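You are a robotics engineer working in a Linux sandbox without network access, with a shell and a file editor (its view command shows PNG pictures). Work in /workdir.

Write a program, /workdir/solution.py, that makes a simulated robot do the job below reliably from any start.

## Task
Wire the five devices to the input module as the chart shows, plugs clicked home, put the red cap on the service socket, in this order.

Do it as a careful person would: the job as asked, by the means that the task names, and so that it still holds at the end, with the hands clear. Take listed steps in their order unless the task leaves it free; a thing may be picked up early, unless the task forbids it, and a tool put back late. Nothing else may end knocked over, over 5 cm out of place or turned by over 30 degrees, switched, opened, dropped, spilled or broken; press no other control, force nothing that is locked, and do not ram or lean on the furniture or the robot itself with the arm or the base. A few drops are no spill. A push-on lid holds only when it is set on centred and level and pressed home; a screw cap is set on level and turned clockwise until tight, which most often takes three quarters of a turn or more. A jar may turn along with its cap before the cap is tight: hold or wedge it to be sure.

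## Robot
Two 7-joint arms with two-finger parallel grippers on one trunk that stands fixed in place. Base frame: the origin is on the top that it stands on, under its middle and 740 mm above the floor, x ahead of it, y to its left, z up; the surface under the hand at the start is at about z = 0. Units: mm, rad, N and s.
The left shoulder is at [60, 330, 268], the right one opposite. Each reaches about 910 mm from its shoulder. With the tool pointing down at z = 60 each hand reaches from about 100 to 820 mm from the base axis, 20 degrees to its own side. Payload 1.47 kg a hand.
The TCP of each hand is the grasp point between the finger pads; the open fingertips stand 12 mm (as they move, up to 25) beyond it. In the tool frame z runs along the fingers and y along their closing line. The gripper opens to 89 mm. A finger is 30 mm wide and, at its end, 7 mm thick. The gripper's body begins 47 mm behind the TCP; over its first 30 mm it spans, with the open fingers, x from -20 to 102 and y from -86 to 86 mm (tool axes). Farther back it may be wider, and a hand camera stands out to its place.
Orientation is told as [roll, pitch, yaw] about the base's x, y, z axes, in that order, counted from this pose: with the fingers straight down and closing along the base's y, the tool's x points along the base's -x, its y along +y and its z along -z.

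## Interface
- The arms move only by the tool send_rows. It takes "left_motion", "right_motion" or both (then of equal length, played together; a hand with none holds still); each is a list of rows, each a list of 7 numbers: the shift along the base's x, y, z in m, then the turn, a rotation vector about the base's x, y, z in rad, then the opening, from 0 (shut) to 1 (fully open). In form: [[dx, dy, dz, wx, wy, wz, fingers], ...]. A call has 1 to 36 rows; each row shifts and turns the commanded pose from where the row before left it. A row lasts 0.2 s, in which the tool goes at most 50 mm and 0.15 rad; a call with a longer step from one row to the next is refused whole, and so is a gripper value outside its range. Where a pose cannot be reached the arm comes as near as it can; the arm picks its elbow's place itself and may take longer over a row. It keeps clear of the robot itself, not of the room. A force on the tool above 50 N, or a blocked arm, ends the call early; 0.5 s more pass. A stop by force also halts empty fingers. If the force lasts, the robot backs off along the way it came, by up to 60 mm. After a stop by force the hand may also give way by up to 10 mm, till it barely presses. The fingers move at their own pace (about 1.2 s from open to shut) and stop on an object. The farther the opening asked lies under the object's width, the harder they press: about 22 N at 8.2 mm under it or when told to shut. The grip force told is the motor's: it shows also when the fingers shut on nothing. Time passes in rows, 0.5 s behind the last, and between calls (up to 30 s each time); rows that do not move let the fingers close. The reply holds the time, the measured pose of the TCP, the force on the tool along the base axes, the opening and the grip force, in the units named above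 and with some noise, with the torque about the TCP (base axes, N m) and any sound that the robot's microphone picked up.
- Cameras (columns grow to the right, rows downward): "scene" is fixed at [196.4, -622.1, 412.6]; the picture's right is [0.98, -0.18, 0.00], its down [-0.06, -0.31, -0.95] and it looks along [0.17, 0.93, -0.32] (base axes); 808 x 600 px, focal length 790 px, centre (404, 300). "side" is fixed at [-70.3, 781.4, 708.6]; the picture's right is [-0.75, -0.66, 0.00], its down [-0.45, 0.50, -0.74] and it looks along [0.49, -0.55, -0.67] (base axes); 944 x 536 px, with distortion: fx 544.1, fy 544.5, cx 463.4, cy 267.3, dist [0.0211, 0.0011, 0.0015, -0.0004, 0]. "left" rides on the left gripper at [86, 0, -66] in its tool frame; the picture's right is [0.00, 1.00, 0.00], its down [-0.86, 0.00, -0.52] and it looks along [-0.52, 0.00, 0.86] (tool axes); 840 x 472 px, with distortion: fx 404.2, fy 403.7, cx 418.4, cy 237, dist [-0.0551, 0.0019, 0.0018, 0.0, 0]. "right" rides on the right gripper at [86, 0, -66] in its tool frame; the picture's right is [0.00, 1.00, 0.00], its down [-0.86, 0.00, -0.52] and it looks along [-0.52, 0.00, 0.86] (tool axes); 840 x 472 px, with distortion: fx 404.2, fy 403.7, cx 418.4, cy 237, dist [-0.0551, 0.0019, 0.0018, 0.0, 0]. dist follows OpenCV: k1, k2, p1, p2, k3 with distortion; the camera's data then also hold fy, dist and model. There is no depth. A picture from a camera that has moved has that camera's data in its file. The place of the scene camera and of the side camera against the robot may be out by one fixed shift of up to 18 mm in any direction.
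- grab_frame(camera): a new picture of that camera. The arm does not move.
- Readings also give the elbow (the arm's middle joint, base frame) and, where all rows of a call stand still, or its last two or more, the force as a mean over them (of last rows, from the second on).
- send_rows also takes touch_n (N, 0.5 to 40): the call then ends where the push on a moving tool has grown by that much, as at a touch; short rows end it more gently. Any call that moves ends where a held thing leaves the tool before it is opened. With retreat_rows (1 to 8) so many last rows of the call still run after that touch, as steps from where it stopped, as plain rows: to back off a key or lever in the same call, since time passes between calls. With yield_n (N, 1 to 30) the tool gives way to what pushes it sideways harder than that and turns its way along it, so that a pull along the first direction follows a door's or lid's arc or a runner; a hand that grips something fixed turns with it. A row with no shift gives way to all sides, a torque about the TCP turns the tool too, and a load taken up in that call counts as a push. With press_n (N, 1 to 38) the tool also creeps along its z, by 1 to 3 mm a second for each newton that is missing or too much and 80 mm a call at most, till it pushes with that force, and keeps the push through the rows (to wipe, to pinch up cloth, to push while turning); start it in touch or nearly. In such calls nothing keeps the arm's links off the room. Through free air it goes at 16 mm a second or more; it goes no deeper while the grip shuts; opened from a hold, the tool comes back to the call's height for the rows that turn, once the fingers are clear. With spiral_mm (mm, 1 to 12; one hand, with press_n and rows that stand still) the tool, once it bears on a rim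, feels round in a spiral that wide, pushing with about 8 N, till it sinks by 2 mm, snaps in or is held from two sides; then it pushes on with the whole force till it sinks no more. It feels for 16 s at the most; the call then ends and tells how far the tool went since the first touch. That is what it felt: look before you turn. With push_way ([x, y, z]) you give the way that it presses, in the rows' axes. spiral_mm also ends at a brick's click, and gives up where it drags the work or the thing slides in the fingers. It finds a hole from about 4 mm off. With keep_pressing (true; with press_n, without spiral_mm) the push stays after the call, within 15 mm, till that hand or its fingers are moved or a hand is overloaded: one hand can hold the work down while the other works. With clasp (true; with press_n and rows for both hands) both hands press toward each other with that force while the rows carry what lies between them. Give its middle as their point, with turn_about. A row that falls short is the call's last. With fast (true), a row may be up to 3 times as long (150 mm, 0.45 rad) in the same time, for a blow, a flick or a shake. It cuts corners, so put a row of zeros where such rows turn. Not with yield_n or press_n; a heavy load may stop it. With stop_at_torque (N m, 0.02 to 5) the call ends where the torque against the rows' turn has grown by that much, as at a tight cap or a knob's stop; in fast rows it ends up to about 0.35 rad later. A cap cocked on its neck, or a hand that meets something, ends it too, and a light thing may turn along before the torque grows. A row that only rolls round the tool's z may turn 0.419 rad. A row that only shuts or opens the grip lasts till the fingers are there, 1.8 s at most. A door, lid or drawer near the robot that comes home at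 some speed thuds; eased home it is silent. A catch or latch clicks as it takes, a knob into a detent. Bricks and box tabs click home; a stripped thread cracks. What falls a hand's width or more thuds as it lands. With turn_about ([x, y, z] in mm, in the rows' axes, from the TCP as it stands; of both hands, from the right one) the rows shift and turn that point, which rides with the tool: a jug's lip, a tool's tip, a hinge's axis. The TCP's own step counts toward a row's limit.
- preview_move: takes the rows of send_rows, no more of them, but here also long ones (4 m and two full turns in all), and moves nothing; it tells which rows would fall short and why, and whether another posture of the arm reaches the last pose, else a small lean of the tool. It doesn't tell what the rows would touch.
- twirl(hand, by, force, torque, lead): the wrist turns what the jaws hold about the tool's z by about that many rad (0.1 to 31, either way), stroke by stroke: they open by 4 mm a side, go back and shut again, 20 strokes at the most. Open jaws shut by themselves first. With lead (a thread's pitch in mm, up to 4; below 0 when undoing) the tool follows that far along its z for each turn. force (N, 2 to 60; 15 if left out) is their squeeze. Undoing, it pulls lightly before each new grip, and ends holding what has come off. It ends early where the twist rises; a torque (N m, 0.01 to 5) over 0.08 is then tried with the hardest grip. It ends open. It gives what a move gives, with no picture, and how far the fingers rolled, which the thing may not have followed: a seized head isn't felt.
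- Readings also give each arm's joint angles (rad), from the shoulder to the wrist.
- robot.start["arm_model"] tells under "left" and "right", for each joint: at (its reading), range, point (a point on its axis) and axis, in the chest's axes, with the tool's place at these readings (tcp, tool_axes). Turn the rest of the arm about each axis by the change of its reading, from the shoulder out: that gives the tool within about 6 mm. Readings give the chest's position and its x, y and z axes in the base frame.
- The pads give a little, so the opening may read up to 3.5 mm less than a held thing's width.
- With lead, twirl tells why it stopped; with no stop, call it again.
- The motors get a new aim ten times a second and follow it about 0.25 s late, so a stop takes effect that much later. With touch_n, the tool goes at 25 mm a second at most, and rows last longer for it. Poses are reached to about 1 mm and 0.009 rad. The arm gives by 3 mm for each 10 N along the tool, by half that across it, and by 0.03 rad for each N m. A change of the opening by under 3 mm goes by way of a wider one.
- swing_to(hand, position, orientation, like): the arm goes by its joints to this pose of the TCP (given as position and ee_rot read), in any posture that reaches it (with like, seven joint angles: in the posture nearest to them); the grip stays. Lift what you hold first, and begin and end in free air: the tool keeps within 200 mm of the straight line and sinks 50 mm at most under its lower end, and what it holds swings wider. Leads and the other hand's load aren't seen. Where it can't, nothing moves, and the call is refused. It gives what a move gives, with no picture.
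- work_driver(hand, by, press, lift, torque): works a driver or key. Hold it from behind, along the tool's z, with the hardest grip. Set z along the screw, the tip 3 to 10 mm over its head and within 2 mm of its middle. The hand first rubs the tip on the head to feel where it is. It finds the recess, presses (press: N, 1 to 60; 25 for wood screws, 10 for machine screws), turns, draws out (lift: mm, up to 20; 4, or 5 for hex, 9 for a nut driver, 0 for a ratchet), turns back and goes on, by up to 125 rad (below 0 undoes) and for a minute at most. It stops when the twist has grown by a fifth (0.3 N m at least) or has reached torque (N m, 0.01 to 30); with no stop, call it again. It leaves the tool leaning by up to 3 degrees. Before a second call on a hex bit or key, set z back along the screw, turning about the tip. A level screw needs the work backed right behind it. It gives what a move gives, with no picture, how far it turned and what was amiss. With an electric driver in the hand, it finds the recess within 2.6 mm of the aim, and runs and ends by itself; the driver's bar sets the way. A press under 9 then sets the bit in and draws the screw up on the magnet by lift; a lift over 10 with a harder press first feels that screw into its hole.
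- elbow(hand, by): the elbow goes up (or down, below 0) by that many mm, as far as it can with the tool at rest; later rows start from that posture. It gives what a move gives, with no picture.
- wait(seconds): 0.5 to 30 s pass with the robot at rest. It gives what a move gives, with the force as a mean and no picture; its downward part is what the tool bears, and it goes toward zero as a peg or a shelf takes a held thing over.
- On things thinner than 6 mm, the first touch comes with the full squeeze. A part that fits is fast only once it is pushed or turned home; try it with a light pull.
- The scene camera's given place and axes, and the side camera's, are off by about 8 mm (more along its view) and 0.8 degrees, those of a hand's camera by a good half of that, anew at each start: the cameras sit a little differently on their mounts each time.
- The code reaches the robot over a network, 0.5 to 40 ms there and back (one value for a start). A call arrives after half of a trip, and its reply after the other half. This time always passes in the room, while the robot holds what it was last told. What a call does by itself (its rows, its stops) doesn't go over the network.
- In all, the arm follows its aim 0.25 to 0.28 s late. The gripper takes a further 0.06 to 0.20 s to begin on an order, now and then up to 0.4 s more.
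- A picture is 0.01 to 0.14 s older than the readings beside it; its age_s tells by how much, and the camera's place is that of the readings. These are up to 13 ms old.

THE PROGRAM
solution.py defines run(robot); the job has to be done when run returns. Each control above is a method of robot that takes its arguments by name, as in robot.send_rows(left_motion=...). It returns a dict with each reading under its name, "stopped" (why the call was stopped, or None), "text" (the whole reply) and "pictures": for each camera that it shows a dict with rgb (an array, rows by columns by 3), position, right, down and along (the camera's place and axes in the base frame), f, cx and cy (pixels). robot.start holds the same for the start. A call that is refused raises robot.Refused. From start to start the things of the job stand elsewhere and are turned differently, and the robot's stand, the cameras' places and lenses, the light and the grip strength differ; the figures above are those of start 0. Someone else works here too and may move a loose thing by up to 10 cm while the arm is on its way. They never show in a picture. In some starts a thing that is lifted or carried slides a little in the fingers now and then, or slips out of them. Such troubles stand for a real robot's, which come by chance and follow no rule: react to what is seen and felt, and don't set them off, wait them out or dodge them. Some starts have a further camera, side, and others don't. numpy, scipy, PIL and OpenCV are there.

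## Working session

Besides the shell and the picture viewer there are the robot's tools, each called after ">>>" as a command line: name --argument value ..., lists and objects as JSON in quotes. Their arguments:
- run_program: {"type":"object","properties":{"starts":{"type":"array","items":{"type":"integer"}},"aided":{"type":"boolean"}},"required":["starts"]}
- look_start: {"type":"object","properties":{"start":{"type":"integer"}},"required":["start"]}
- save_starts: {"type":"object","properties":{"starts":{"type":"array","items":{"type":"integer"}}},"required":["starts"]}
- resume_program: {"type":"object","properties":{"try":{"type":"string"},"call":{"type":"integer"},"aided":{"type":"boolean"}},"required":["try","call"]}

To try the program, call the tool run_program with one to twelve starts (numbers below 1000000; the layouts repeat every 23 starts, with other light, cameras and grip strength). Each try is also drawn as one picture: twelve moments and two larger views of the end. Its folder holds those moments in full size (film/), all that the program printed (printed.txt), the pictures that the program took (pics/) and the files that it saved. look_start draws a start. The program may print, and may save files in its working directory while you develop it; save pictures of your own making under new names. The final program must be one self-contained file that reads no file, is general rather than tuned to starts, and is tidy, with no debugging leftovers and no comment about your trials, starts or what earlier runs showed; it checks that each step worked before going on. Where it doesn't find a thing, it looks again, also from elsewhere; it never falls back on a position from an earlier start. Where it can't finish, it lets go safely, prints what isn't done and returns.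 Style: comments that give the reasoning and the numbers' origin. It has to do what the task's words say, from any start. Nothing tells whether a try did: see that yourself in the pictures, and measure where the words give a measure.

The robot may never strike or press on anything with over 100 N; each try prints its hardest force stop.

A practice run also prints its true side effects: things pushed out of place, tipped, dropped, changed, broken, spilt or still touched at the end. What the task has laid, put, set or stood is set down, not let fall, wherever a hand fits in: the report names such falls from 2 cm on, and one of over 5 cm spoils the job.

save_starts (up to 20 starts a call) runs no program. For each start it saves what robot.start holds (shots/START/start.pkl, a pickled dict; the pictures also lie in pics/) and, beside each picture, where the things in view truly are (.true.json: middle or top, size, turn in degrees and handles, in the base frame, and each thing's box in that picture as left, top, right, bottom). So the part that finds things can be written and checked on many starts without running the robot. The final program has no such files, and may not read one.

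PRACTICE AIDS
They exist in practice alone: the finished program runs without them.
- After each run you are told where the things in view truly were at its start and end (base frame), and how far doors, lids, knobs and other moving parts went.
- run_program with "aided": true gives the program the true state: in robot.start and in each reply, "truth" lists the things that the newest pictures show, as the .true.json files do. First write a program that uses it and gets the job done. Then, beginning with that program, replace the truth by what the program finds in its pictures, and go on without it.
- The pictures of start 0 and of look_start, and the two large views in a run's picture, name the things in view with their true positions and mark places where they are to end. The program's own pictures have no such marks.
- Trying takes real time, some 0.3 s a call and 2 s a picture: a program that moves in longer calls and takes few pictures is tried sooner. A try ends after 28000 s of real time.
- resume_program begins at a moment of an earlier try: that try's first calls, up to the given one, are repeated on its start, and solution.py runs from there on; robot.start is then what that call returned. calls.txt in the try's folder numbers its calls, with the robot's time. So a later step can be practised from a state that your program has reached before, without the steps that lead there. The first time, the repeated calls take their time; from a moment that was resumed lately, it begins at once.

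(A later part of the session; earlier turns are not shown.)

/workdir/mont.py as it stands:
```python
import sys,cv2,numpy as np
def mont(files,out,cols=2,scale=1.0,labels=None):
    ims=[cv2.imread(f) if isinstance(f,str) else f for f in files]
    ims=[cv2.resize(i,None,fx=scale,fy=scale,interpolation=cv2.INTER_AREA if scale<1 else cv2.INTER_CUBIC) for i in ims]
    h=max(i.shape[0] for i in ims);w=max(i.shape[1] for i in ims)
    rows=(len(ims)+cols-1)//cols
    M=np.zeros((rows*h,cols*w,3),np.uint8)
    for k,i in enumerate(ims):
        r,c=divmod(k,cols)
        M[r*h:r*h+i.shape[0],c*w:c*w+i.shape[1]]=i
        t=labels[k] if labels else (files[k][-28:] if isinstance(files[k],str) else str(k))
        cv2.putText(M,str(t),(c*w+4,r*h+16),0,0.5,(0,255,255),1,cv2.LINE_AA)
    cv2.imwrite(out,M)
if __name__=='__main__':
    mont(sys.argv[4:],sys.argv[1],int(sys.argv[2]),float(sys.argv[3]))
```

```bash
cd /workdir && cat src/70_job.py dev_tail.py build.sh show.py
```

```text
# ---------------------------------------------------------------- the job

LEAD_OF = {socket: lead for lead, pair in CHART.items() for socket in pair}
NOSE_LENGTH = NOSE - NUT_FRONT
ARM_STIFFNESS = 2.4  # N for each mm that the hand is held back when it pushes a plug


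def backed_off(socket, gap):
    """The plug lined up with its socket, the nose this far before the face."""
    return Plug(seated(socket).at(-NOSE_LENGTH - gap), AHEAD)


class Job:
    def __init__(self, robot):
        self.hands = {name: Hand(robot, name) for name in ("left", "right")}
        self.hand = self.hands["left"]  # the one at work; the other is parked
        self.loose = {lead: [] for lead in CHART}  # plugs as last seen
        self.wired = set()
        self.stacking = set()
        self.setbacks = dict.fromkeys(SOCKET_Y, 0)
        self.cap = None
        self.capped = False

    # ------------------------------------------------------------ arms

    def engage(self, name, posture, ys=()):
        """Put one arm to work in this posture. If it is to reach far across, the other gives way."""
        hand, other = self.hands[name], self.hands["right" if name == "left" else "left"]
        other.park()
        if any(hand.own_side(y) < -170 for y in ys) and other.posture == "inward":
            hand.park()
            other.take_posture("outward")
        hand.take_posture(posture)
        self.hand = hand

    def arm_choices(self, ys):
        """The (arm, posture) that may serve all these places, the likeliest first."""
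        strains = {}
        for (name, hand), posture in itertools.product(self.hands.items(), POSTURES):
            low, high = POSTURES[posture][2]
            own = hand.own_side(np.array(ys))
            beyond = max(low - own.min(), own.max() - high, 0)
            if beyond < 230:
                change = 10 * (hand is not self.hand) + 25 * (posture != hand.posture)
                strains[name, posture] = beyond + change + 0.05 * abs(own.mean() - (low + high) / 2)
        return sorted(strains, key=strains.get)

    def look_over(self, x, y, **options):
        """A stereo pair from above this place; its base runs across the cables."""
        return self.hand.look_down(x, (y - 35, y + 35), **options)

    # ------------------------------------------------------------ what lies where

    def get_bearings(self):
        """Calibrate both hands and take stock, each on its own half of the bench."""
        station = (430, 0, 0, 0)  # only where to start looking: about the middle of the arms' reach
        for hand in self.hands.values():
            hand.park()
        views = []
        for name in self.hands:
            self.engage(name, "inward")
            self.hand.calibrate(station)
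            station = self.hand.calibration[6:10]
            views += self.scan_half()
        self.take_stock(views)

    def scan_half(self, shift=0):
        ys = (10, 130, 250) if self.hand.side > 0 else (-110, -230, -350)
        ys = np.array(ys) + shift
        low, high = POSTURES[self.hand.posture][2]
        own = np.clip(self.hand.own_side(ys), low, high + 40)
        ys = self.hand.side * own - self.hand.calibration[7]
        return self.hand.look_down(-130, ys, 235 + abs(shift), -28)

    def survey(self, shift=0):
        """Look over the whole bench again."""
        views = []
        for name in sorted(self.hands, key=lambda name: name != self.hand.name):
            self.engage(name, "inward")
            views += self.scan_half(shift)
        self.take_stock(views)

    def take_stock(self, views):
        self.loose = {lead: [] for lead in CHART}
        self.update(views)
        self.stacking = find_stacking(views)
        self.cap = find_cap(views)

    def update(self, views):
        """Bring up to date what these pictures show: which plugs are home, and where the others are."""
        for socket in sorted(self.wired):
            out = seating(views, LEAD_OF[socket], socket)
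            if out is not None and out > 3:
                print(f"The plug in {socket} is not home.")
                self.wired.remove(socket)
        for lead, sockets in CHART.items():
            homes = [seated(socket) for socket in sockets if socket in self.wired]
            if len(homes) == 2:
                self.loose[lead] = []
                continue
            seen = [plug for plug in find_plugs(views, lead) if plug.score > 0.45 and plug.centre[0] < -8
                    and all(np.linalg.norm(plug.centre - home.centre) > 20 for home in homes)]
            unseen = [plug for plug in self.loose[lead]
                      if sum(view.shows(plug.centre, 25) for view in views) < 2
                      and all(np.linalg.norm(plug.centre - other.centre) > 40 for other in seen)]
            self.loose[lead] = (seen + unseen)[:2 - len(homes)]

    def assignment(self):
        """The plug for each socket, such that no lead crosses itself; None if a plug is missing."""
        plugs = {socket: seated(socket) for socket in self.wired}
        for lead, sockets in CHART.items():
            free = sorted(set(sockets) - self.wired, key=SOCKET_Y.get)
            if len(self.loose[lead]) < len(free):
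                return None
            plugs.update(zip(free, sorted(self.loose[lead], key=lambda plug: plug.at(-50)[1])))
        return plugs

    def choose_move(self, favourite=None):
        """(socket, plug, STAGED or WIRED) of the best next move."""
        for shift in (0, 40, -40, None):
            plugs = self.assignment()
            if plugs:
                break
            if shift is None:
                raise Trouble("a plug is nowhere to be seen")
            self.survey(shift)
        costs = plan_moves(plugs, self.wired, self.stacking)
        for socket, goal in costs:
            costs[socket, goal] += (0.002 * abs(plugs[socket].centre[1] - self.hand.pose.tcp[1])
                                    + 1.5 * self.setbacks[socket] - 1.5 * (socket == favourite))
        socket, goal = min(costs, key=costs.get)
        return socket, plugs[socket], goal

    def note_move(self, socket, place):
        """Book a plug's move: it is no longer where it was, and lies on top of what it passed over."""
        plugs, lead = self.assignment(), LEAD_OF[socket]
        path = carry_path(plugs[socket], place)
        courses = {name: lead_course(*(plugs[s] for s in pair)) for name, pair in CHART.items()}
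        before = courses.pop(lead)
        after = lead_course(*(place if s == socket else plugs[s] for s in CHART[lead]))
        for other, course in courses.items():
            had, has = len(crossings(before, course)), len(crossings(after, course))
            if not had:
                self.stacking -= {(lead, other), (other, lead)}
            if has > had or len(crossings(path, course)):
                self.stacking.add((lead, other))
        self.loose[lead] = [place if plug is plugs[socket] else plug for plug in self.loose[lead]]

    # ------------------------------------------------------------ moving one plug

    def destinations(self, socket, plug, goal):
        """Where the plug might be taken, the wanted place first, then ever humbler ones."""
        places = [seated(socket)] * (goal == WIRED) + [staged(socket)]
        for share in (0.5, 0):
            y = plug.centre[1] + share * (SOCKET_Y[socket] - plug.centre[1])
            places.append(Plug(np.array([LANE_X, y, NUT_R]), AHEAD))
        places.append(Plug(places[-1].centre, pointing(plug.heading - np.clip(plug.heading, -70, 70), 0)))
        return places

    def first_reachable(self, grasps, socket, place):
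        """The first grasp with which the arm gets the plug to this place."""
        plugging = place.centre[2] == SOCKET_Z
        tried = []
        for grasp in grasps:
            fit = plugging_pose(grasp.grip, socket, self.wired) if plugging and grasp.pluggable else None
            if plugging and not fit or any(np.allclose(grasp.pose.axes, axes) for axes in tried):
                continue
            tried.append(grasp.pose.axes)
            way = carrying_way(grasp.grip, grasp.pose, place, fit[1] if plugging else 0)
            if self.hand.reaches(grasp.pose.at_height(TRAVEL_Z), grasp.pose, *way):
                return grasp
        return None

    def bring_arm(self, socket, plug, goal):
        """Engage an arm that can make this move."""
        grasps = plug_grasps(plug, LEAD_OF[socket], self.wired, [])
        for place in self.destinations(socket, plug, goal):
            if place.centre[2] == SOCKET_Z and not any(grasp.pluggable for grasp in grasps):
                continue
            ys = (plug.centre[1], place.centre[1])
            for name, posture in self.arm_choices(ys):
                self.engage(name, posture, ys)
                if self.first_reachable(grasps, socket, place):
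                    return
        raise Trouble(f"no arm reaches the plug for {socket}")

    def move_a_plug(self):
        socket, plug, goal = self.choose_move()
        try:
            # What the look from above shows may change the plan.
            for _ in range(4):
                self.bring_arm(socket, plug, goal)
                views, looked_at = self.look_over(*plug.centre[:2]), (self.hand, plug)
                self.update(views)
                socket, plug, goal = self.choose_move(socket)
                if self.hand is looked_at[0] and np.linalg.norm(plug.centre - looked_at[1].centre) < 45:
                    break
            self.carry_out(socket, plug, goal, views)
        except (Trouble, self.hand.robot.Refused):
            self.setbacks[socket] += 1
            raise

    def carry_out(self, socket, plug, goal, views):
        lead = LEAD_OF[socket]
        grasps = plug_grasps(plug, lead, self.wired, views)
        for place in self.destinations(socket, plug, goal):
            # A grasp that only allows laying the plug down costs the handling once more.
            fair = [grasp for grasp in grasps if grasp.cost < grasps[0].cost + 3 or place.centre[2] < SOCKET_Z]
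            grasp = self.first_reachable(fair, socket, place)
            if grasp:
                break
        else:
            raise Trouble(f"no way to take the plug for {socket}")
        self.pick(lead, plug, grasp, views)
        self.note_move(socket, place)
        if place.centre[2] == SOCKET_Z:
            self.plug_in(socket, grasp.grip)
            self.loose[lead] = [plug for plug in self.loose[lead] if plug is not place]
        else:
            self.hand.move(*carrying_way(grasp.grip, self.hand.pose, place)[:-1], step=25, settle=0)
            self.put_down(holding(grasp.grip, place))

    def pick(self, lead, plug, grasp, views):
        """Take hold of the plug, after a last look from close by: it may have been moved."""
        hand = self.hand
        hand.travel(grasp.pose.moved(HOVER * UP), gap=grasp.gap)
        view = hand.look()
        now = fit_plug([view, *views], lead, plug, (1, 1, 1, 2, 2))
        if view.shows(now.centre) and edge_match(view, lead, now.centre[None], now.axis[None], 1.5)[0] < 0.3:
            raise Trouble(f"the {lead} plug is no longer where it was")
        pose = grasp.pose.moved((now.centre - plug.centre) * (1, 1, 0))
        hand.move(pose, step=8, settle=0, touch_n=4)
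        if hand.pose.tcp[2] > pose.tcp[2] + 6:
            raise Trouble(f"something is in the fingers' way to the {lead} plug")
        hand.move(gap=0, settle=1)
        width = 2 * (CABLE_R if np.linalg.norm(grasp.grip.centre) > 40 else BODY_R)
        if abs(hand.reading("opening") - width) > 3.6:
            raise Trouble(f"the fingers missed the {lead} plug")
        grasp.grip = hand.pose.to_tool(now)
        grasp.grip.centre[1] = 0  # the pads have centred it

    def put_down(self, pose):
        """Lower the held thing till it or the fingertips are on the table, and let go."""
        pose = pose.moved(max(TIP_HEIGHT - tip_height(pose), 0) * UP)
        self.hand.move(pose.moved(20 * UP), step=20, settle=0)
        self.hand.move(pose, step=6, settle=0, touch_n=4)
        self.let_go(float(self.hand.reading("opening")) + 10)

    def let_go(self, gap):
        hand = self.hand
        hand.move(gap=gap, settle=1)
        out = hand.pose.moved(-35 * hand.pose.axes[:, 2])
        hand.move(out, out.moved(30 * UP - 10 * AHEAD), step=25, settle=0)

    def plug_in(self, socket, grip):
        """Carry the held plug to its socket and push it home."""
        hand, lead = self.hand, LEAD_OF[socket]
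        _, roll = plugging_pose(grip, socket, self.wired) or (None, 0)
        hand.move(*carrying_way(grip, hand.pose, backed_off(socket, 22), roll), step=25)
        for attempt in range(3):
            # The plug may have slid or pitched between the pads, so it is measured before each push.
            held = fit_held_plug(hand.look(), lead, hand.pose.from_tool(grip))
            grip = hand.pose.to_tool(held)
            fit = plugging_pose(grip, socket, self.wired)
            if held.score < 0.5 or not fit or abs(held.pitch) > 25:
                raise Trouble(f"the plug for {socket} sits badly in the fingers")
            home = fit[0]
            short = lambda: home.tcp[0] - hand.pose.tcp[0]
            hand.move(home.moved(-(NOSE_LENGTH + 12) * AHEAD), home.moved(-(NOSE_LENGTH + 3) * AHEAD), step=8)
            # The latch takes at about 15 N, and the aim lies beyond home by what the arm gives.
            reply = hand.move(home.moved(8 * AHEAD), step=4, settle=1, touch_n=20)
            if not heard(reply, "snap") and short() > 2 and attempt:
                reply = hand.move(press_n=20, spiral_mm=4, push_way=(hand.to_base @ AHEAD).tolist())
            if heard(reply, "snap") or short() < 1.2:
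                hand.move(hand.pose.moved(hand.force / ARM_STIFFNESS), settle=1)
                self.let_go(OPEN_GAP)
                self.wired.add(socket)
                return
            hand.move(hand.pose.moved(-10 * AHEAD), home.moved(-(NOSE_LENGTH + 22) * AHEAD), step=8)
        raise Trouble(f"the plug does not go into {socket}")

    def recover(self):
        """After a setback: set down what is held, before the sockets, and get clear."""
        hand = self.hand
        here = hand.pose
        if hand.gap == 0 and hand.reading("opening") > 2:
            if here.tcp[2] > 45:
                back = here.moved(min(LANE_X - here.tcp[0], 0) * AHEAD)
                heading = np.degrees(np.arctan2(-here.axes[1, 0], -here.axes[0, 0]))
                level = aim(*back.tcp, 8, heading)
                hand.move(back, level, step=20, settle=0)
                self.put_down(level.at_height(0))
            else:
                self.let_go(float(hand.reading("opening")) + 10)
        elif here.tcp[2] < TRAVEL_Z - 10:
            hand.move(here.moved(-10 * here.axes[:, 2]), here.at_height(TRAVEL_Z), step=25, settle=0)

    def persist(self, step, done, setbacks):
        """Repeat a step until it is done or has gone wrong so many times."""
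        for _ in range(40):
            if done() or setbacks == 0:
                break
            try:
                step()
            except (Trouble, self.hand.robot.Refused) as trouble:
                print(f"Setback: {trouble}.")
                setbacks -= 1
                for _ in range(3):
                    with contextlib.suppress(Trouble, self.hand.robot.Refused):
                        self.recover()
                        break
        return done()

    def check_wiring(self):
        """Look at every socket from close by; plugs that are not home count as loose again."""
        for y in sorted((245, 25, -280), key=lambda y: abs(y - self.hand.pose.tcp[1])):
            self.engage(*self.arm_choices((y,))[0])
            self.update(self.hand.look_down(-100, (y - 60, y + 60), tilt=-5))

    def wire(self):
        self.move_a_plug()
        if len(self.wired) == len(SOCKET_Y):
            self.check_wiring()

    # ------------------------------------------------------------ the cap

    def pick_cap(self):
        """Take the cap from above and return its middle in the tool's frame."""
        if self.cap is None:
            self.survey(40)
        if self.cap is None:
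            raise Trouble("the cap is nowhere to be seen")
        x, y, _ = self.cap.centre
        self.engage(*self.arm_choices((y, max(y, min(y + 200, 0))))[0])
        hand = self.hand
        views = self.look_over(x, y)
        self.cap = find_cap(views)
        if self.cap is None:
            raise Trouble("the cap is no longer where it was")
        # The fingertips stay 3 mm above the cap's rim, and so above the module in the end.
        gap = 2 * CAP_R + 12
        poses = [aim(*self.cap.centre[:2], fingertip_reach(2 * CAP_R) + 3, 0, heading) for heading in range(-60, 61, 15)]
        cost = lambda pose: (cable_cost(pose, gap, views, CHART) + 2 * (1 + pose.axes[0, 0])
                             + 20 * ramp(clearance(pose, gap, obstacles(self.wired), (0, 20, 40, 80)), 6, 0))
        pose = next((pose for pose in sorted(poses, key=cost) if hand.reaches(pose.at_height(TRAVEL_Z), pose)), None)
        if pose is None:
            raise Trouble("the cap is out of reach")
        hand.travel(pose.moved(HOVER * UP), gap=gap)
        view = hand.look()
        cap = fit_cap([view, *views], self.cap.centre)
        if cap_match(view, cap.centre[None], UP[None], 1.5)[0] < 0.35:
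            raise Trouble("the cap is no longer where it was")
        pose = pose.moved((cap.centre - self.cap.centre) * (1, 1, 0))
        hand.move(pose, step=8, settle=0, touch_n=4)
        if hand.pose.tcp[2] > pose.tcp[2] + 5:
            raise Trouble("something is in the fingers' way to the cap")
        hand.move(gap=0, settle=1)
        if abs(hand.reading("opening") - 2 * CAP_R) > 3.6:
            raise Trouble("the fingers missed the cap")
        grip = hand.pose.to_tool(Plug(np.array([*cap.centre[:2], CAP_HEIGHT / 2]), UP))
        grip.centre[1] = 0
        return grip

    def cap_is_in_the_way(self):
        return self.cap is not None and self.cap.centre[1] > SOCKET_Y["PORTE"] - 45

    def set_cap_aside(self):
        """Stand the cap beyond the last device, where no cable will hang over it."""
        grip = self.pick_cap()
        spot = np.array([-25, SOCKET_Y["PORTE"] - 75, CAP_HEIGHT / 2])
        pose = aim(*(spot - TOOL_DOWN @ grip.centre))
        self.hand.move(self.hand.pose.moved(35 * UP), pose.moved(35 * UP), step=25, settle=0)
        self.put_down(pose)
        self.cap = Plug(spot, UP)

    def put_cap_on(self):
        grip = self.pick_cap()
        hand = self.hand
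        home = SERVICE_TOP + (CAP_HEIGHT / 2 - SERVICE_LENGTH) * UP
        pose = aim(*(home - TOOL_DOWN @ grip.centre))
        # The cap is higher than the lower devices only by way of the lane.
        lane = lambda y: aim(LANE_X, y, TRAVEL_Z)
        hand.move(hand.pose.at_height(120), lane(hand.pose.tcp[1]), lane(0), pose.at_height(TRAVEL_Z), pose.moved(30 * UP), step=30)
        hand.look()
        hand.move(pose.moved((SERVICE_LENGTH + 3) * UP), step=8)
        hand.look()
        reply = hand.move(pose.moved(-6 * UP), step=3, settle=1, touch_n=20)
        hand.look()
        hand.move(hand.pose.moved(hand.force / 3.3), settle=1)
        self.let_go(2 * CAP_R + 12)
        hand.move(aim(-20, 0, 130, 25))
        hand.look()
        hand.move(aim(-40, 60, 130, 35, -30))
        hand.look()
        self.capped = True

    # ------------------------------------------------------------ all of it

    def do(self):
        if not self.persist(self.get_bearings, lambda: any(self.loose.values()), 3):
            return
        self.persist(self.set_cap_aside, lambda: not self.cap_is_in_the_way(), 3)
        if self.persist(self.wire, lambda: len(self.wired) == len(SOCKET_Y), 14):
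            self.persist(self.put_cap_on, lambda: self.capped, 5)

    def finish(self):
        for hand in self.hands.values():
            with contextlib.suppress(Trouble, hand.robot.Refused):
                hand.park()
        undone = [f"the {LEAD_OF[socket]} plug in {socket}" for socket in SOCKET_Y if socket not in self.wired]
        undone += ["the cap on the service socket"] * (not self.capped)
        print("Not done: " + ", ".join(undone) + "." if undone else "All ten plugs are home and the cap is on.")


def run(robot):
    job = Job(robot)
    job.do()
    job.finish()


# ======== development only ========
import pickle, time, traceback
np.set_printoptions(precision=1, suppress=True, linewidth=200)
LOG = []; CTX = ['start']; DET = open('detail.txt', 'w')
def det(*a): print(*a, file=DET, flush=True)
def _wrap(cls, name, after):
    f = getattr(cls, name)
    def g(self, *a, **k):
        try: r = f(self, *a, **k)
        except Exception as e:
            after(self, a, k, e); raise
        after(self, a, k, r); return r
    setattr(cls, name, g)
def _ctx(cls, name, show=lambda s, *a, **k: ''):
    f = getattr(cls, name)
    def g(self, *a, **k):
        CTX.append(name); t = show(self, *a, **k); det('>>', name, t)
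        if t: print(name, t)
        try: return f(self, *a, **k)
        finally: CTX.pop()
    setattr(cls, name, g)
def _look(self):
    o = self.robot.grab_frame(camera=self.name); c = o['pictures'][self.name]
    LOG.append(dict(hand=self.name, cam={**c, 'rgb': cv2.imencode('.png', c['rgb'])[1]}, opening=float(self.reading('opening')), cal=self.calibration.copy(),
                    tag=CTX[-1], truth=o.get('truth', []), p=self.pose.tcp, R=self.pose.axes))
    det('   pic', len(LOG) - 1, CTX[-1])
    return View(c, float(self.reading('opening')), self.calibration)
Hand.look = _look
def _moved(s, a, k, r):
    ex = [l[:150] for l in s.reply['text'].split('\n') if not l.startswith(('left_', 'right_', 'clock', 'chest', 'left joints', 'right joints'))]
    det('  ', s.name[0], s.reply['clock'], s.pose.tcp, 'e', s.pose.tcp - a[-1].tcp if a else '', 'f', s.force, 'o', s.reading('opening'), {q: k[q] for q in k if q.endswith(('_n', '_mm'))} or '', ex or '')
    if any('heard' in l and 'snap' not in l for l in ex): print('   ', s.reply['clock'], CTX[-1], [l for l in ex if 'heard' in l])
_wrap(Hand, 'move', _moved)
_wrap(Hand, 'reaches', lambda s, a, k, r: r is True or det('   unreachable', s.name, s.posture, a[1 % len(a)].tcp, a[-1].tcp))
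_wrap(Hand, 'calibrate', lambda s, a, k, r: print('cal', s.name, s.calibration))
P = lambda p: f"({p.centre[0]:.0f},{p.centre[1]:.0f},{p.centre[2]:.0f} h{p.heading:.0f} p{p.pitch:.0f} s{p.score:.2f})"
_wrap(Job, 'update', lambda s, a, k, r: det('   loose', {l[:3]: ' '.join(map(P, v)) for l, v in s.loose.items() if v}))
_wrap(Job, 'take_stock', lambda s, a, k, r: print('stock', sum(map(len, s.loose.values())), s.stacking, s.cap and P(s.cap)))
_wrap(Job, 'choose_move', lambda s, a, k, r: det('   choice', r if isinstance(r, Exception) else (r[0], P(r[1]), r[2])))
for n in ('put_down', 'plug_in', 'recover', 'check_wiring', 'pick_cap', 'set_cap_aside', 'put_cap_on', 'scan_half', 'look_over', 'bring_arm'): _ctx(Job, n)
_ctx(Hand, 'calibrate')
_ctx(Job, 'carry_out', lambda s, so, p, g, v: f"{s.hand.reply['clock']:.0f}s #{len(LOG)} {s.hand.name[0]}{s.hand.posture[0]} {LEAD_OF[so]} {so} {P(p)} {'STAGE' if g == STAGED else ''}")
_ctx(Job, 'pick', lambda s, l, p, g, v: '' if g.cost < 1 else f"   cost {g.cost:.1f} gap {g.gap} {P(g.grip)}")
def _fn(name, after):
    f = globals()[name]
    def g(*a, **k):
        r = f(*a, **k); after(a, r); return r
    globals()[name] = g
def _held(a, r):
    d = r.at(NOSE) - a[2].at(NOSE); t = f"   held {P(r)} nose moved {d}"; det(t)
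    if np.abs(d).max() > 2.5: print(t)
_fn('fit_held_plug', _held)
_fn('seating', lambda a, r: r is not None and det('   seating', a[2], r))
_run = run
def run(robot):
    t = time.process_time()
    try: _run(robot)
    except Exception: print(traceback.format_exc()[-900:])
    finally:
        pickle.dump(LOG, open('log.pkl', 'wb')); print('cpu', round(time.process_time() - t))
#!/bin/sh
cd /workdir; cat src/*.py > solution.py
[ "$1" = final ] || cat dev_tail.py >> solution.py
python3 -m py_compile solution.py
import sys,pickle,cv2
from mont import mont
def load(run):
    L=pickle.load(open(f'runs/{run}/log.pkl','rb'))
    for e in L:
        if e['cam']['rgb'].ndim<3: e['cam']['rgb']=cv2.imdecode(e['cam']['rgb'],1)
    return L
if __name__=='__main__':
    L=load(sys.argv[1]);sel=sys.argv[2].split(',');cols=int(sys.argv[3]);sc=float(sys.argv[4])
    def ok(i,e):
        for s in sel:
            if s==e['tag'] or s==str(i):return True
            if '-' in s and s[0].isdigit():
                a,b=s.split('-')
                if int(a)<=i<=int(b):return True
    I=[i for i,e in enumerate(L) if ok(i,e)]
    mont([L[i]['cam']['rgb'][...,::-1].copy() for i in I],sys.argv[5] if len(sys.argv)>5 else 'v/a.png',cols,sc,[f"{i} {L[i]['tag']} {L[i]['hand']}" for i in I])
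```

```bash
cd /workdir && ./build.sh && ls runs
```

```text
003_start1
004_start1
005_start1
006_start0
006_start1
006_start10
006_start17
007_start1
```

>>> run_program --starts '[1,0]' --aided true

```text
start 1: the program ran to its end; ended at 408 s after 295 calls; force stops 0; side effects: none; picture: runs/008_start1/film.png
truly, at the start (base frame, mm): yellow lead middle [241.0, 303.0, 3.0]; yellow plug middle [337.0, 384.0, 8.0], turned -71.0 degrees; yellow plug middle [366.0, 301.0, 8.0], turned -71.0 degrees; orange lead middle [236.0, 200.0, 6.0]; orange plug middle [363.0, 212.0, 8.0], turned -98.0 degrees; orange plug middle [337.0, 139.0, 8.0], turned -107.0 degrees; purple lead middle [247.0, 193.0, 3.0]; purple plug middle [351.0, 253.0, 8.0], turned -81.0 degrees; purple plug middle [375.0, 167.0, 8.0], turned -86.0 degrees; black lead middle [201.0, 77.0, 3.0]; black plug middle [325.0, 59.0, 8.0], turned -117.0 degrees; black plug middle [283.0, -15.0, 8.0], turned -121.0 degrees; blue lead middle [242.0, -196.0, 3.0]; blue plug middle [358.0, -150.0, 8.0], turned -89.0 degrees; blue plug middle [360.0, -238.0, 8.0], turned -89.0 degrees; service socket middle [452.0, 100.0, 90.0], turned -90.0 degrees
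truly, at the end (base frame, mm): yellow lead middle [305.0, 293.0, 23.0]; yellow plug middle [413.0, 390.0, 45.0], turned -91.0 degrees; yellow plug middle [412.0, 200.0, 45.0], turned -90.0 degrees; orange lead middle [282.0, 57.0, 17.0]; orange plug middle [413.0, 150.0, 45.0], turned -90.0 degrees; orange plug middle [344.0, -97.0, 9.0], turned -124.0 degrees; purple lead middle [307.0, 200.0, 23.0]; purple plug middle [413.0, 300.0, 45.0], turned -90.0 degrees; purple plug middle [412.0, 100.0, 45.0], turned -91.0 degrees; black lead middle [310.0, -61.0, 24.0]; black plug middle [412.0, 50.0, 45.0], turned -90.0 degrees; black plug middle [412.0, -170.0, 46.0], turned -90.0 degrees; blue lead middle [317.0, -124.0, 22.0]; blue plug middle [412.0, 0.0, 45.0], turned -90.0 degrees; blue plug middle [412.0, -250.0, 45.0], turned -90.0 degrees; service socket middle [452.0, 100.0, 90.0], turned -90.0 degrees
cal left [ -1.5  -1.   -8.5  -0.1   0.3   0.  430.4  99.8  -0.8   0.2]
cal right [ -0.7  -0.7   5.5   0.1   0.2  -0.5 428.8 100.3  -0.3   0.2]
stock 10 {('orange', 'purple')} (-17,-446,7 h0 p90 s0.73)
carry_out 62s #18 ri blue PORTE (-71,-338,8 h1 p-3 s0.89) 
carry_out 87s #22 ri blue X5 (-72,-248,9 h2 p-0 s0.89) 
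carry_out 114s #26 ri black CAMERA (-146,-115,7 h-31 p-0 s0.96) 
carry_out 146s #31 ri black X4 (-99,-49,9 h46 p-3 s0.96) 
carry_out 176s #35 li orange VOYANT (-93,39,9 h-17 p-4 s0.96) 
pick    cost 3.1 gap 20.0 (-4,0,18 h180 p8 s0.00)
Setback: the plug for VOYANT sits badly in the fingers.
carry_out 201s #39 li purple X3 (-55,65,9 h16 p-0 s0.74) 
pick    cost 2.6 gap 25.0 (-4,0,19 h-180 p8 s0.00)
stock 5 {('black', 'blue'), ('orange', 'blue'), ('orange', 'purple'), ('orange', 'black')} (-16,-447,4 h0 p90 s0.79)
carry_out 266s #55 li yellow X1 (-63,201,9 h20 p-0 s0.81) 
pick    cost 1.0 gap 25.0 (-9,0,20 h180 p8 s0.00)
carry_out 296s #60 li orange X2 (-119,68,9 h50 p-2 s0.98) 
carry_out 321s #64 li yellow RIDEAU (-91,283,8 h36 p-1 s0.97) 
carry_out 347s #68 li purple CAPTEUR (-79,153,8 h22 p-2 s0.98) 
Setback: stopped in row 8 (left hand): the held thing left the tool; the commanded pose is now the measured one.
carry_out 369s #73 li purple CAPTEUR (-69,153,8 h30 p-2 s0.93) 
pick    cost 1.3 gap 25.0 (-4,-0,19 h-180 p8 s0.00)
Setback: the left arm fell short.
Setback: the left arm fell short.
Setback: the left arm fell short.
Setback: the left arm fell short.
Setback: the left arm fell short.
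Setback: the left arm fell short.
Setback: the left arm fell short.
Setback: the left arm fell short.
Setback: the left arm fell short.
Setback: the left arm fell short.
Setback: the left arm fell short.
Setback: the left arm fell short.
Not done: the orange plug in VOYANT, the cap on the service socket.
cpu 105

start 0: the program ran to its end; ended at 674 s after 434 calls; force stops 0; side effects: none; picture: runs/008_start0/film.png
truly, at the start (base frame, mm): yellow lead middle [182.0, 536.0, 3.0]; yellow plug middle [307.0, 546.0, 8.0], turned -106.0 degrees; yellow plug middle [282.0, 461.0, 8.0], turned -106.0 degrees; orange lead middle [260.0, 314.0, 4.0]; orange plug middle [380.0, 350.0, 8.0], turned -89.0 degrees; orange plug middle [373.0, 271.0, 8.0], turned -93.0 degrees; purple lead middle [260.0, 340.0, 3.0]; purple plug middle [362.0, 401.0, 8.0], turned -80.0 degrees; purple plug middle [390.0, 316.0, 8.0], turned -85.0 degrees; black lead middle [155.0, 177.0, 3.0]; black plug middle [272.0, 221.0, 8.0], turned -90.0 degrees; black plug middle [272.0, 134.0, 8.0], turned -90.0 degrees; blue lead middle [248.0, -7.0, 3.0]; blue plug middle [372.0, 5.0, 8.0], turned -105.0 degrees; blue plug middle [349.0, -80.0, 8.0], turned -105.0 degrees; service socket middle [452.0, 250.0, 90.0], turned -90.0 degrees
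truly, at the end (base frame, mm): yellow lead middle [305.0, 443.0, 23.0]; yellow plug middle [413.0, 540.0, 45.0], turned -90.0 degrees; yellow plug middle [413.0, 350.0, 45.0], turned -90.0 degrees; orange lead middle [313.0, 181.0, 28.0]; orange plug middle [412.0, 300.0, 46.0], turned -90.0 degrees; orange plug middle [412.0, 60.0, 45.0], turned -90.0 degrees; purple lead middle [307.0, 350.0, 23.0]; purple plug middle [413.0, 450.0, 45.0], turned -90.0 degrees; purple plug middle [413.0, 250.0, 45.0], turned -89.0 degrees; black lead middle [310.0, 90.0, 22.0]; black plug middle [413.0, 200.0, 45.0], turned -90.0 degrees; black plug middle [412.0, -20.0, 45.0], turned -90.0 degrees; blue lead middle [378.0, 7.0, 63.0]; blue plug middle [412.0, 148.0, 45.0], turned -87.0 degrees; blue plug middle [412.0, -100.0, 46.0], turned -92.0 degrees; service socket middle [452.0, 250.0, 90.0], turned -90.0 degrees
cal left [  3.7   1.    0.   -0.1  -0.2  -0.6 430.1 250.2  -0.4   0. ]
cal right [ -0.9  -4.6   4.    0.2  -0.2   0.2 428.6 250.5   0.    0.1]
stock 10 set() (-25,-428,3 h0 p90 s0.70)
carry_out 68s #17 li black X4 (-157,-28,8 h-0 p-3 s0.95) 
carry_out 95s #21 li blue X5 (-57,-245,8 h-15 p-0 s0.83) 
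pick    cost 1.6 gap 25.0 (-9,-0,21 h180 p8 s0.00)
carry_out 121s #25 li blue PORTE (-80,-325,9 h-42 p-2 s0.99) 
carry_out 148s #29 li black CAMERA (-144,-139,9 h-36 p-0 s0.83) 
carry_out 174s #33 li orange VOYANT (-56,21,9 h-2 p-0 s0.81) 
pick    cost 1.6 gap 25.0 (-9,0,20 h180 p8 s0.00)
carry_out 206s #38 li purple X3 (-41,65,8 h8 p-0 s0.49) 
pick    cost 4.0 gap 25.0 (-1,-0,20 h-180 p8 s0.00)
carry_out 240s #42 lo purple CAPTEUR (-66,150,9 h21 p-1 s0.89) 
pick    cost 1.6 gap 25.0 (-9,0,20 h180 p8 s0.00)
carry_out 264s #46 lo yellow X1 (-147,212,8 h-16 p-2 s0.98) 
carry_out 296s #50 li orange X2 (-61,45,16 h49 p-24 s0.91) 
pick    cost 3.3 gap 20.0 (-9,-0,19 h-180 p15 s0.00)
   held (-43,52,43 h2 p8 s0.90) nose moved [6.6 0.8 0.7]
The plug in X2 is not home.
stock 2 {('orange', 'blue'), ('orange', 'purple')} (-26,-427,4 h0 p90 s0.70)
carry_out 374s #62 lo yellow RIDEAU (-119,288,9 h44 p-2 s0.97) 
Setback: the plug for RIDEAU sits badly in the fingers.
stock 2 {('yellow', 'purple'), ('orange', 'purple'), ('blue', 'black')} (-27,-426,4 h0 p90 s0.65)
stock 1 {('yellow', 'purple'), ('orange', 'purple')} (-26,-427,4 h0 p90 s0.67)
stock 2 {('yellow', 'purple'), ('orange', 'purple')} (-26,-426,5 h0 p90 s0.59)
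carry_out 473s #86 li orange X2 (-23,49,49 h0 p-0 s0.70) 
carry_out 513s #90 lo yellow RIDEAU (-78,298,10 h38 p-3 s0.97) 
Setback: the plug for RIDEAU sits badly in the fingers.
carry_out 540s #96 lo yellow RIDEAU (-78,306,8 h40 p-1 s0.97) 
   held (-51,289,38 h1 p10 s0.78) nose moved [-1.   0.1 -3. ]
Setback: the plug for RIDEAU sits badly in the fingers.
carry_out 567s #102 lo yellow RIDEAU (-79,291,9 h35 p-1 s0.97) 
Setback: the cap is no longer where it was.
stock 0 {('yellow', 'purple'), ('orange', 'blue'), ('orange', 'purple')} (-28,-425,6 h0 p90 s0.55)
Setback: the cap is no longer where it was.
stock 0 {('yellow', 'purple'), ('orange', 'blue'), ('orange', 'purple')} (-29,-424,7 h0 p90 s0.55)
Setback: the cap is no longer where it was.
Setback: the right arm fell short.
Setback: the right arm fell short.
Not done: the cap on the service socket.
cpu 155
```

View /workdir/runs/008_start1/film.png

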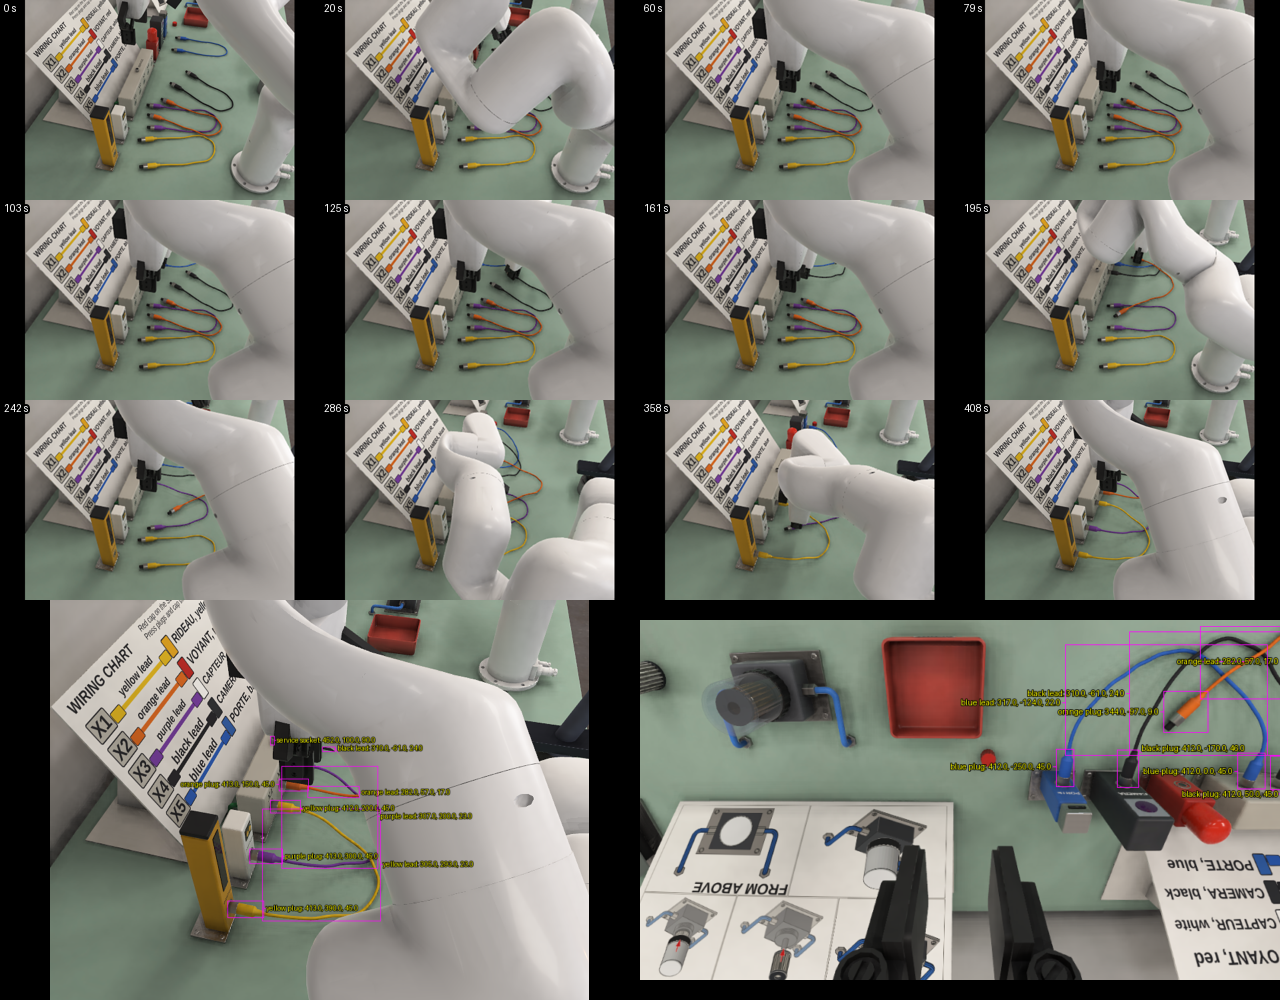

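```bash
cd /workdir && sed -n 1,125p runs/008_start1/detail.txt | cut -c1-220
```

```text
   l 1.8 [328.2 379.6 328.8] e [-1.8 -0.4 -1.2] f [0.7 0.2 0.7] o 88.7  
   r 4.5 [ 330.2 -385.5  328.3] e [ 0.2 -5.5 -1.7] f [-0.6  0.   0.5] o 89.2  
>> calibrate 
   l 7.0 [-153.4   61.5  200.6] e [6.6 1.5 0.6] f [-0.1 -0.6  0.2] o 0.1  
   pic 0 calibrate
   l 10.2 [-117.8  -22.1  116. ] e [-2.8 -2.1  1. ] f [0.4 1.1 0.3] o 0.1  
   pic 1 calibrate
   l 13.6 [-116.2  101.5  114.5] e [-1.2  1.5 -0.5] f [-0.1 -0.9 -0.6] o 0.1  
   pic 2 calibrate
   l 15.7 [-85.7  62.8  89.2] e [-0.7 -2.2 -0.8] f [-0.4  0.7 -0.3] o 0.1  
   pic 3 calibrate
   l 17.8 [-79.4  15.6 176.3] e [0.6 0.6 1.3] f [ 0.5  0.1 -0.7] o 0.1  
   pic 4 calibrate
>> scan_half 
   l 19.6 [-131.3    7.3  236.3] e [-1.3 -2.7  1.3] f [-0.5 -0.1  0.1] o 24.1  
   pic 5 scan_half
   l 21.2 [-131.6  132.2  233.9] e [-1.6  2.2 -1.1] f [ 0.9 -0.7  0.2] o 24.1  
   pic 6 scan_half
   l 22.8 [-129.2  249.5  235.9] e [ 0.8 -0.5  0.9] f [-0.1 -0.7 -0.8] o 24.1  
   pic 7 scan_half
   l 24.2 [-99.5 282.2 330.7] e [-0.1  1.7 -0.1] f [0.  0.1 0.8] o 24.1  
>> calibrate 
   r 27.9 [-160.5  -65.4  201. ] e [-0.5  4.4  1. ] f [-0.4 -0.6  0. ] o 0.0  
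   pic 8 calibrate
   r 31.1 [-116.  -129.   115.1] e [-1.  -0.1  0.1] f [-0.3 -0.3  0.3] o 0.0  
   pic 9 calibrate
   r 33.7 [-114.    -7.8  116.1] e [1.  1.1 1.1] f [-0.5  0.4  0.4] o 0.0  
   pic 10 calibrate
   r 35.8 [-84.9 -44.1  90. ] e [ 0.1 -0.3  0. ] f [-0.2  0.2  0.3] o 0.0  
   pic 11 calibrate
   r 38.0 [-80.8 -93.7 174.2] e [-0.8  0.1 -0.8] f [-0.8  0.3 -0.2] o 0.0  
   pic 12 calibrate
>> scan_half 
   r 39.8 [-129.2 -110.2  236.6] e [ 0.8 -0.2  1.6] f [1.2 0.1 0.3] o 24.0  
   pic 13 scan_half
   r 41.4 [-131.8 -231.1  236.7] e [-1.8 -1.1  1.7] f [-0.6 -0.5 -0.5] o 24.0  
   pic 14 scan_half
   r 42.9 [-131.4 -349.6  233. ] e [-1.4  0.4 -2. ] f [-0.2  0.  -0.2] o 24.0  
   pic 15 scan_half
   loose {'yel': '(-63,201,9 h20 p-0 s0.92) (-93,285,8 h20 p-1 s0.91)', 'ora': '(-92,40,9 h-17 p-1 s0.91) (-67,112,9 h-8 p-0 s0.88)', 'pur': '(-79,153,9 h9 p-0 s0.91) (-54,67,9 h5 p-0 s0.91)', 'bla': '(-147,-114,8 h-31 p
   choice ('PORTE', '(-70,-338,8 h0 p-1 s0.94)', 2)
>> bring_arm 
>> look_over 
   r 61.1 [ -74.3 -373.4  171.9] e [ 0.7 -0.4 -3.1] f [ 0.5 -0.   0. ] o 24.0  
   pic 16 look_over
   r 62.5 [ -72.9 -302.2  177.3] e [2.1 0.8 2.3] f [-0.1  0.  -0.2] o 24.0  
   pic 17 look_over
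   loose {'yel': '(-63,201,9 h20 p-0 s0.92) (-93,285,8 h20 p-1 s0.91)', 'ora': '(-92,40,9 h-17 p-1 s0.91) (-67,112,9 h-8 p-0 s0.88)', 'pur': '(-79,153,9 h9 p-0 s0.91) (-54,67,9 h5 p-0 s0.91)', 'bla': '(-147,-113,7 h-31 p
   choice ('PORTE', '(-71,-338,8 h1 p-3 s0.89)', 2)
>> carry_out 62s #18 ri blue PORTE (-71,-338,8 h1 p-3 s0.89) 
>> pick 
   r 68.1 [ -75.4 -339.7   80. ] e [ 1.  -1.6  1.3] f [ 0.5 -0.5  0.5] o 25.0  
   pic 18 pick
   r 71.5 [ -77.4 -336.3   26.6] e [-1.   1.8 -0.1] f [0.3 0.7 0.6] o 25.0 {'touch_n': 4} ["stopped in row 7 (right hand): the force on the tool changed by as much as was asked; the commanded pose now lies on the row's l
   r 72.8 [ -76.4 -336.3   26.9] e  f [-1.1 -0.4  1. ] o 15.6  
>> plug_in 
   r 75.1 [ -57.4 -350.8   63.7] e [-1.2 -0.8 -0.3] f [-0.6  0.7  0.5] o 15.6  
   pic 19 plug_in
   held (-51,-351,46 h-1 p0 s0.92) nose moved [ 0.6 -0.4  0.3]
   r 77.4 [ -37.4 -350.6   63.1] e [ 0.3 -0.6 -0.8] f [-0.9  0.1  0.4] o 15.6  
   r 79.2 [ -24.5 -350.6   64.1] e [-8.8 -0.7  0.2] f [-0.8 -0.5  0.2] o 15.6 {'touch_n': 20} ['heard: snap', "stopped in row 7 (right hand): the force on the tool changed by as much as was asked; the commanded pose now 
   r 80.1 [ -24.6 -350.6   64. ] e [ 0.2  0.2 -0.2] f [ 0.4  0.3 -0.1] o 15.6  
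   r 81.6 [ -24.6 -350.6   64. ] e  f [-0.1 -0.4  0.4] o 24.6  
   r 82.9 [ -37.6 -349.7  129.3] e [-0.   0.8  0.4] f [-0.7 -0.5  0.4] o 24.6  
   choice ('X5', '(-73,-250,9 h2 p-2 s0.99)', 2)
>> bring_arm 
>> look_over 
   r 85.9 [ -75.6 -286.3  175.9] e [-0.6 -1.1  0.9] f [-0.7  0.3 -0.1] o 24.1  
   pic 20 look_over
   r 87.3 [ -74.2 -215.1  173.4] e [ 0.8  0.  -1.6] f [ 0.4 -0.2 -0.7] o 24.1  
   pic 21 look_over
   seating PORTE -1.0
   loose {'yel': '(-63,201,9 h20 p-0 s0.92) (-93,285,8 h20 p-1 s0.91)', 'ora': '(-93,40,9 h-14 p-3 s0.99) (-67,112,9 h-8 p-0 s0.88)', 'pur': '(-54,68,8 h8 p-2 s0.68) (-79,153,9 h9 p-0 s0.91)', 'bla': '(-104,-40,8 h-26 p-
   choice ('X5', '(-72,-248,9 h2 p-0 s0.89)', 2)
>> carry_out 87s #22 ri blue X5 (-72,-248,9 h2 p-0 s0.89) 
>> pick 
   r 93.5 [ -78.6 -247.5   77.8] e [ 0.3  0.5 -1.5] f [-0.5  0.4  0.1] o 25.2  
   pic 22 pick
   r 96.4 [ -77.8 -249.2   28.1] e [ 1.  -1.2  0.8] f [0.3 0.1 0.3] o 25.2 {'touch_n': 4} 
   r 97.7 [ -77.8 -249.1   28.1] e  f [ 0.2 -0.2  0.6] o 15.2  
>> plug_in 
   r 101.1 [ -56.8 -100.6   65.6] e [-0.8 -0.5 -0.1] f [ 0.2 -0.8 -0.2] o 15.2  
   pic 23 plug_in
   held (-50,-100,46 h1 p1 s0.95) nose moved [0.6 0.6 0.4]
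   r 103.4 [-37.4 -98.8  66.5] e [-0.   1.3  0.6] f [-0.1 -0.6  0.2] o 15.2  
   r 105.3 [ -22.4 -100.3   66.2] e [-7.  -0.2  0.3] f [-12.7  -3.5   5.9] o 15.2 {'touch_n': 20} ['heard: snap']
   r 106.2 [ -22.4 -100.6   66.2] e [ 5.3  1.1 -2.5] f [ 0.4  4.6 -6.5] o 15.2  
   r 108.1 [ -22.4 -100.6   66.2] e  f [-0.2  0.8  0. ] o 25.7  
   r 109.4 [ -35.1 -103.4  132.3] e [ 1.1 -2.6  1.3] f [-0.4  0.5 -0.2] o 25.7  
   choice ('CAMERA', '(-147,-114,8 h-31 p-0 s0.93)', 2)
>> bring_arm 
>> look_over 
   r 112.1 [-129.3  -80.   176.9] e [ 0.7 -0.9  1.9] f [-0.5 -0.1 -1.1] o 24.1  
   pic 24 look_over
   r 113.5 [-130.7 -148.4  173.6] e [-0.7  0.7 -1.4] f [-0.9  0.   0.2] o 24.1  
   pic 25 look_over
   seating PORTE 1.5
   loose {'yel': '(-64,201,9 h22 p-1 s0.98) (-93,285,8 h20 p-1 s0.91)', 'ora': '(-92,40,9 h-15 p-3 s0.97) (-67,113,8 h-5 p-2 s0.97)', 'pur': '(-78,155,8 h10 p-0 s0.98) (-54,67,8 h5 p-1 s0.97)', 'bla': '(-146,-115,7 h-31 
   choice ('CAMERA', '(-146,-115,7 h-31 p-0 s0.96)', 2)
>> carry_out 114s #26 ri black CAMERA (-146,-115,7 h-31 p-0 s0.96) 
>> pick 
   r 120.4 [-151.8 -110.2   81.7] e [0.4 0.9 2.4] f [ 0.2 -0.6  0.1] o 24.9  
   pic 26 pick
   r 123.7 [-153.4 -111.    27.3] e [-1.1  0.2  0. ] f [-0.5 -0.9  2.3] o 24.9 {'touch_n': 4} ["stopped in row 7 (right hand): the force on the tool changed by as much as was asked; the commanded pose now lies on the row
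   r 125.0 [-153.3 -111.    27.4] e  f [-0.4  0.2  0.7] o 15.5  
>> plug_in 
   r 128.4 [ -56.7 -269.3   67.5] e [1.4 0.7 1.9] f [-0.8 -0.8 -0.5] o 15.5  
   pic 27 plug_in
   held (-48,-269,48 h-0 p2 s0.82) nose moved [1.1 0.1 1.1]
   r 130.7 [ -40.1 -270.5   62.9] e [-0.7 -0.4 -3.1] f [-0.3 -0.4  0.1] o 15.5  
   r 132.3 [ -34.5 -269.9   63.5] e [-17.1   0.2  -2.5] f [-0.3 -0.2 -0.1] o 15.5 {'touch_n': 20} ["stopped in row 6 (right hand): the force on the tool changed by as much as was asked; the commanded pose now lies on the
   r 134.1 [ -57.8 -270.5   66.7] e [ 0.6 -0.3  0.7] f [-0.7  0.5  0.5] o 15.5  
   pic 28 plug_in
   held (-49,-270,46 h-0 p1 s0.82) nose moved [ 0.6  0.  -0.4]
   r 136.3 [ -39.5 -270.6   66.5] e [ 0.4 -0.5 -0. ] f [ 0.2  0.5 -0.7] o 15.5  
   r 138.3 [ -24.1 -270.2   66.2] e [-6.2 -0.1 -0.3] f [-12.7  -3.9   6.6] o 15.5 {'touch_n': 20} ['heard: snap']
   r 139.2 [ -24.2 -270.5   66.2] e [ 5.2  1.3 -2.8] f [ 2.4  2.  -9. ] o 15.5  
   r 140.8 [ -24.1 -270.5   66.2] e  f [ 0.3 -0.  -0.6] o 25.4  
   r 142.1 [ -38.5 -270.9  134.1] e [-1.6 -0.2  3. ] f [ 0.6  0.1 -0.8] o 25.4  
   choice ('X4', '(-104,-40,8 h-26 p-0 s0.78)', 2)
>> bring_arm 
>> look_over 
   r 144.9 [-99.6 -75.6 175.2] e [ 4.  -0.3  0.2] f [ 0.8 -0.2 -0.2] o 24.1  
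   pic 29 look_over
   r 146.3 [-106.4   -4.6  175. ] e [-2.8  0.8  0. ] f [ 0.3 -0.   0.9] o 24.1  
```

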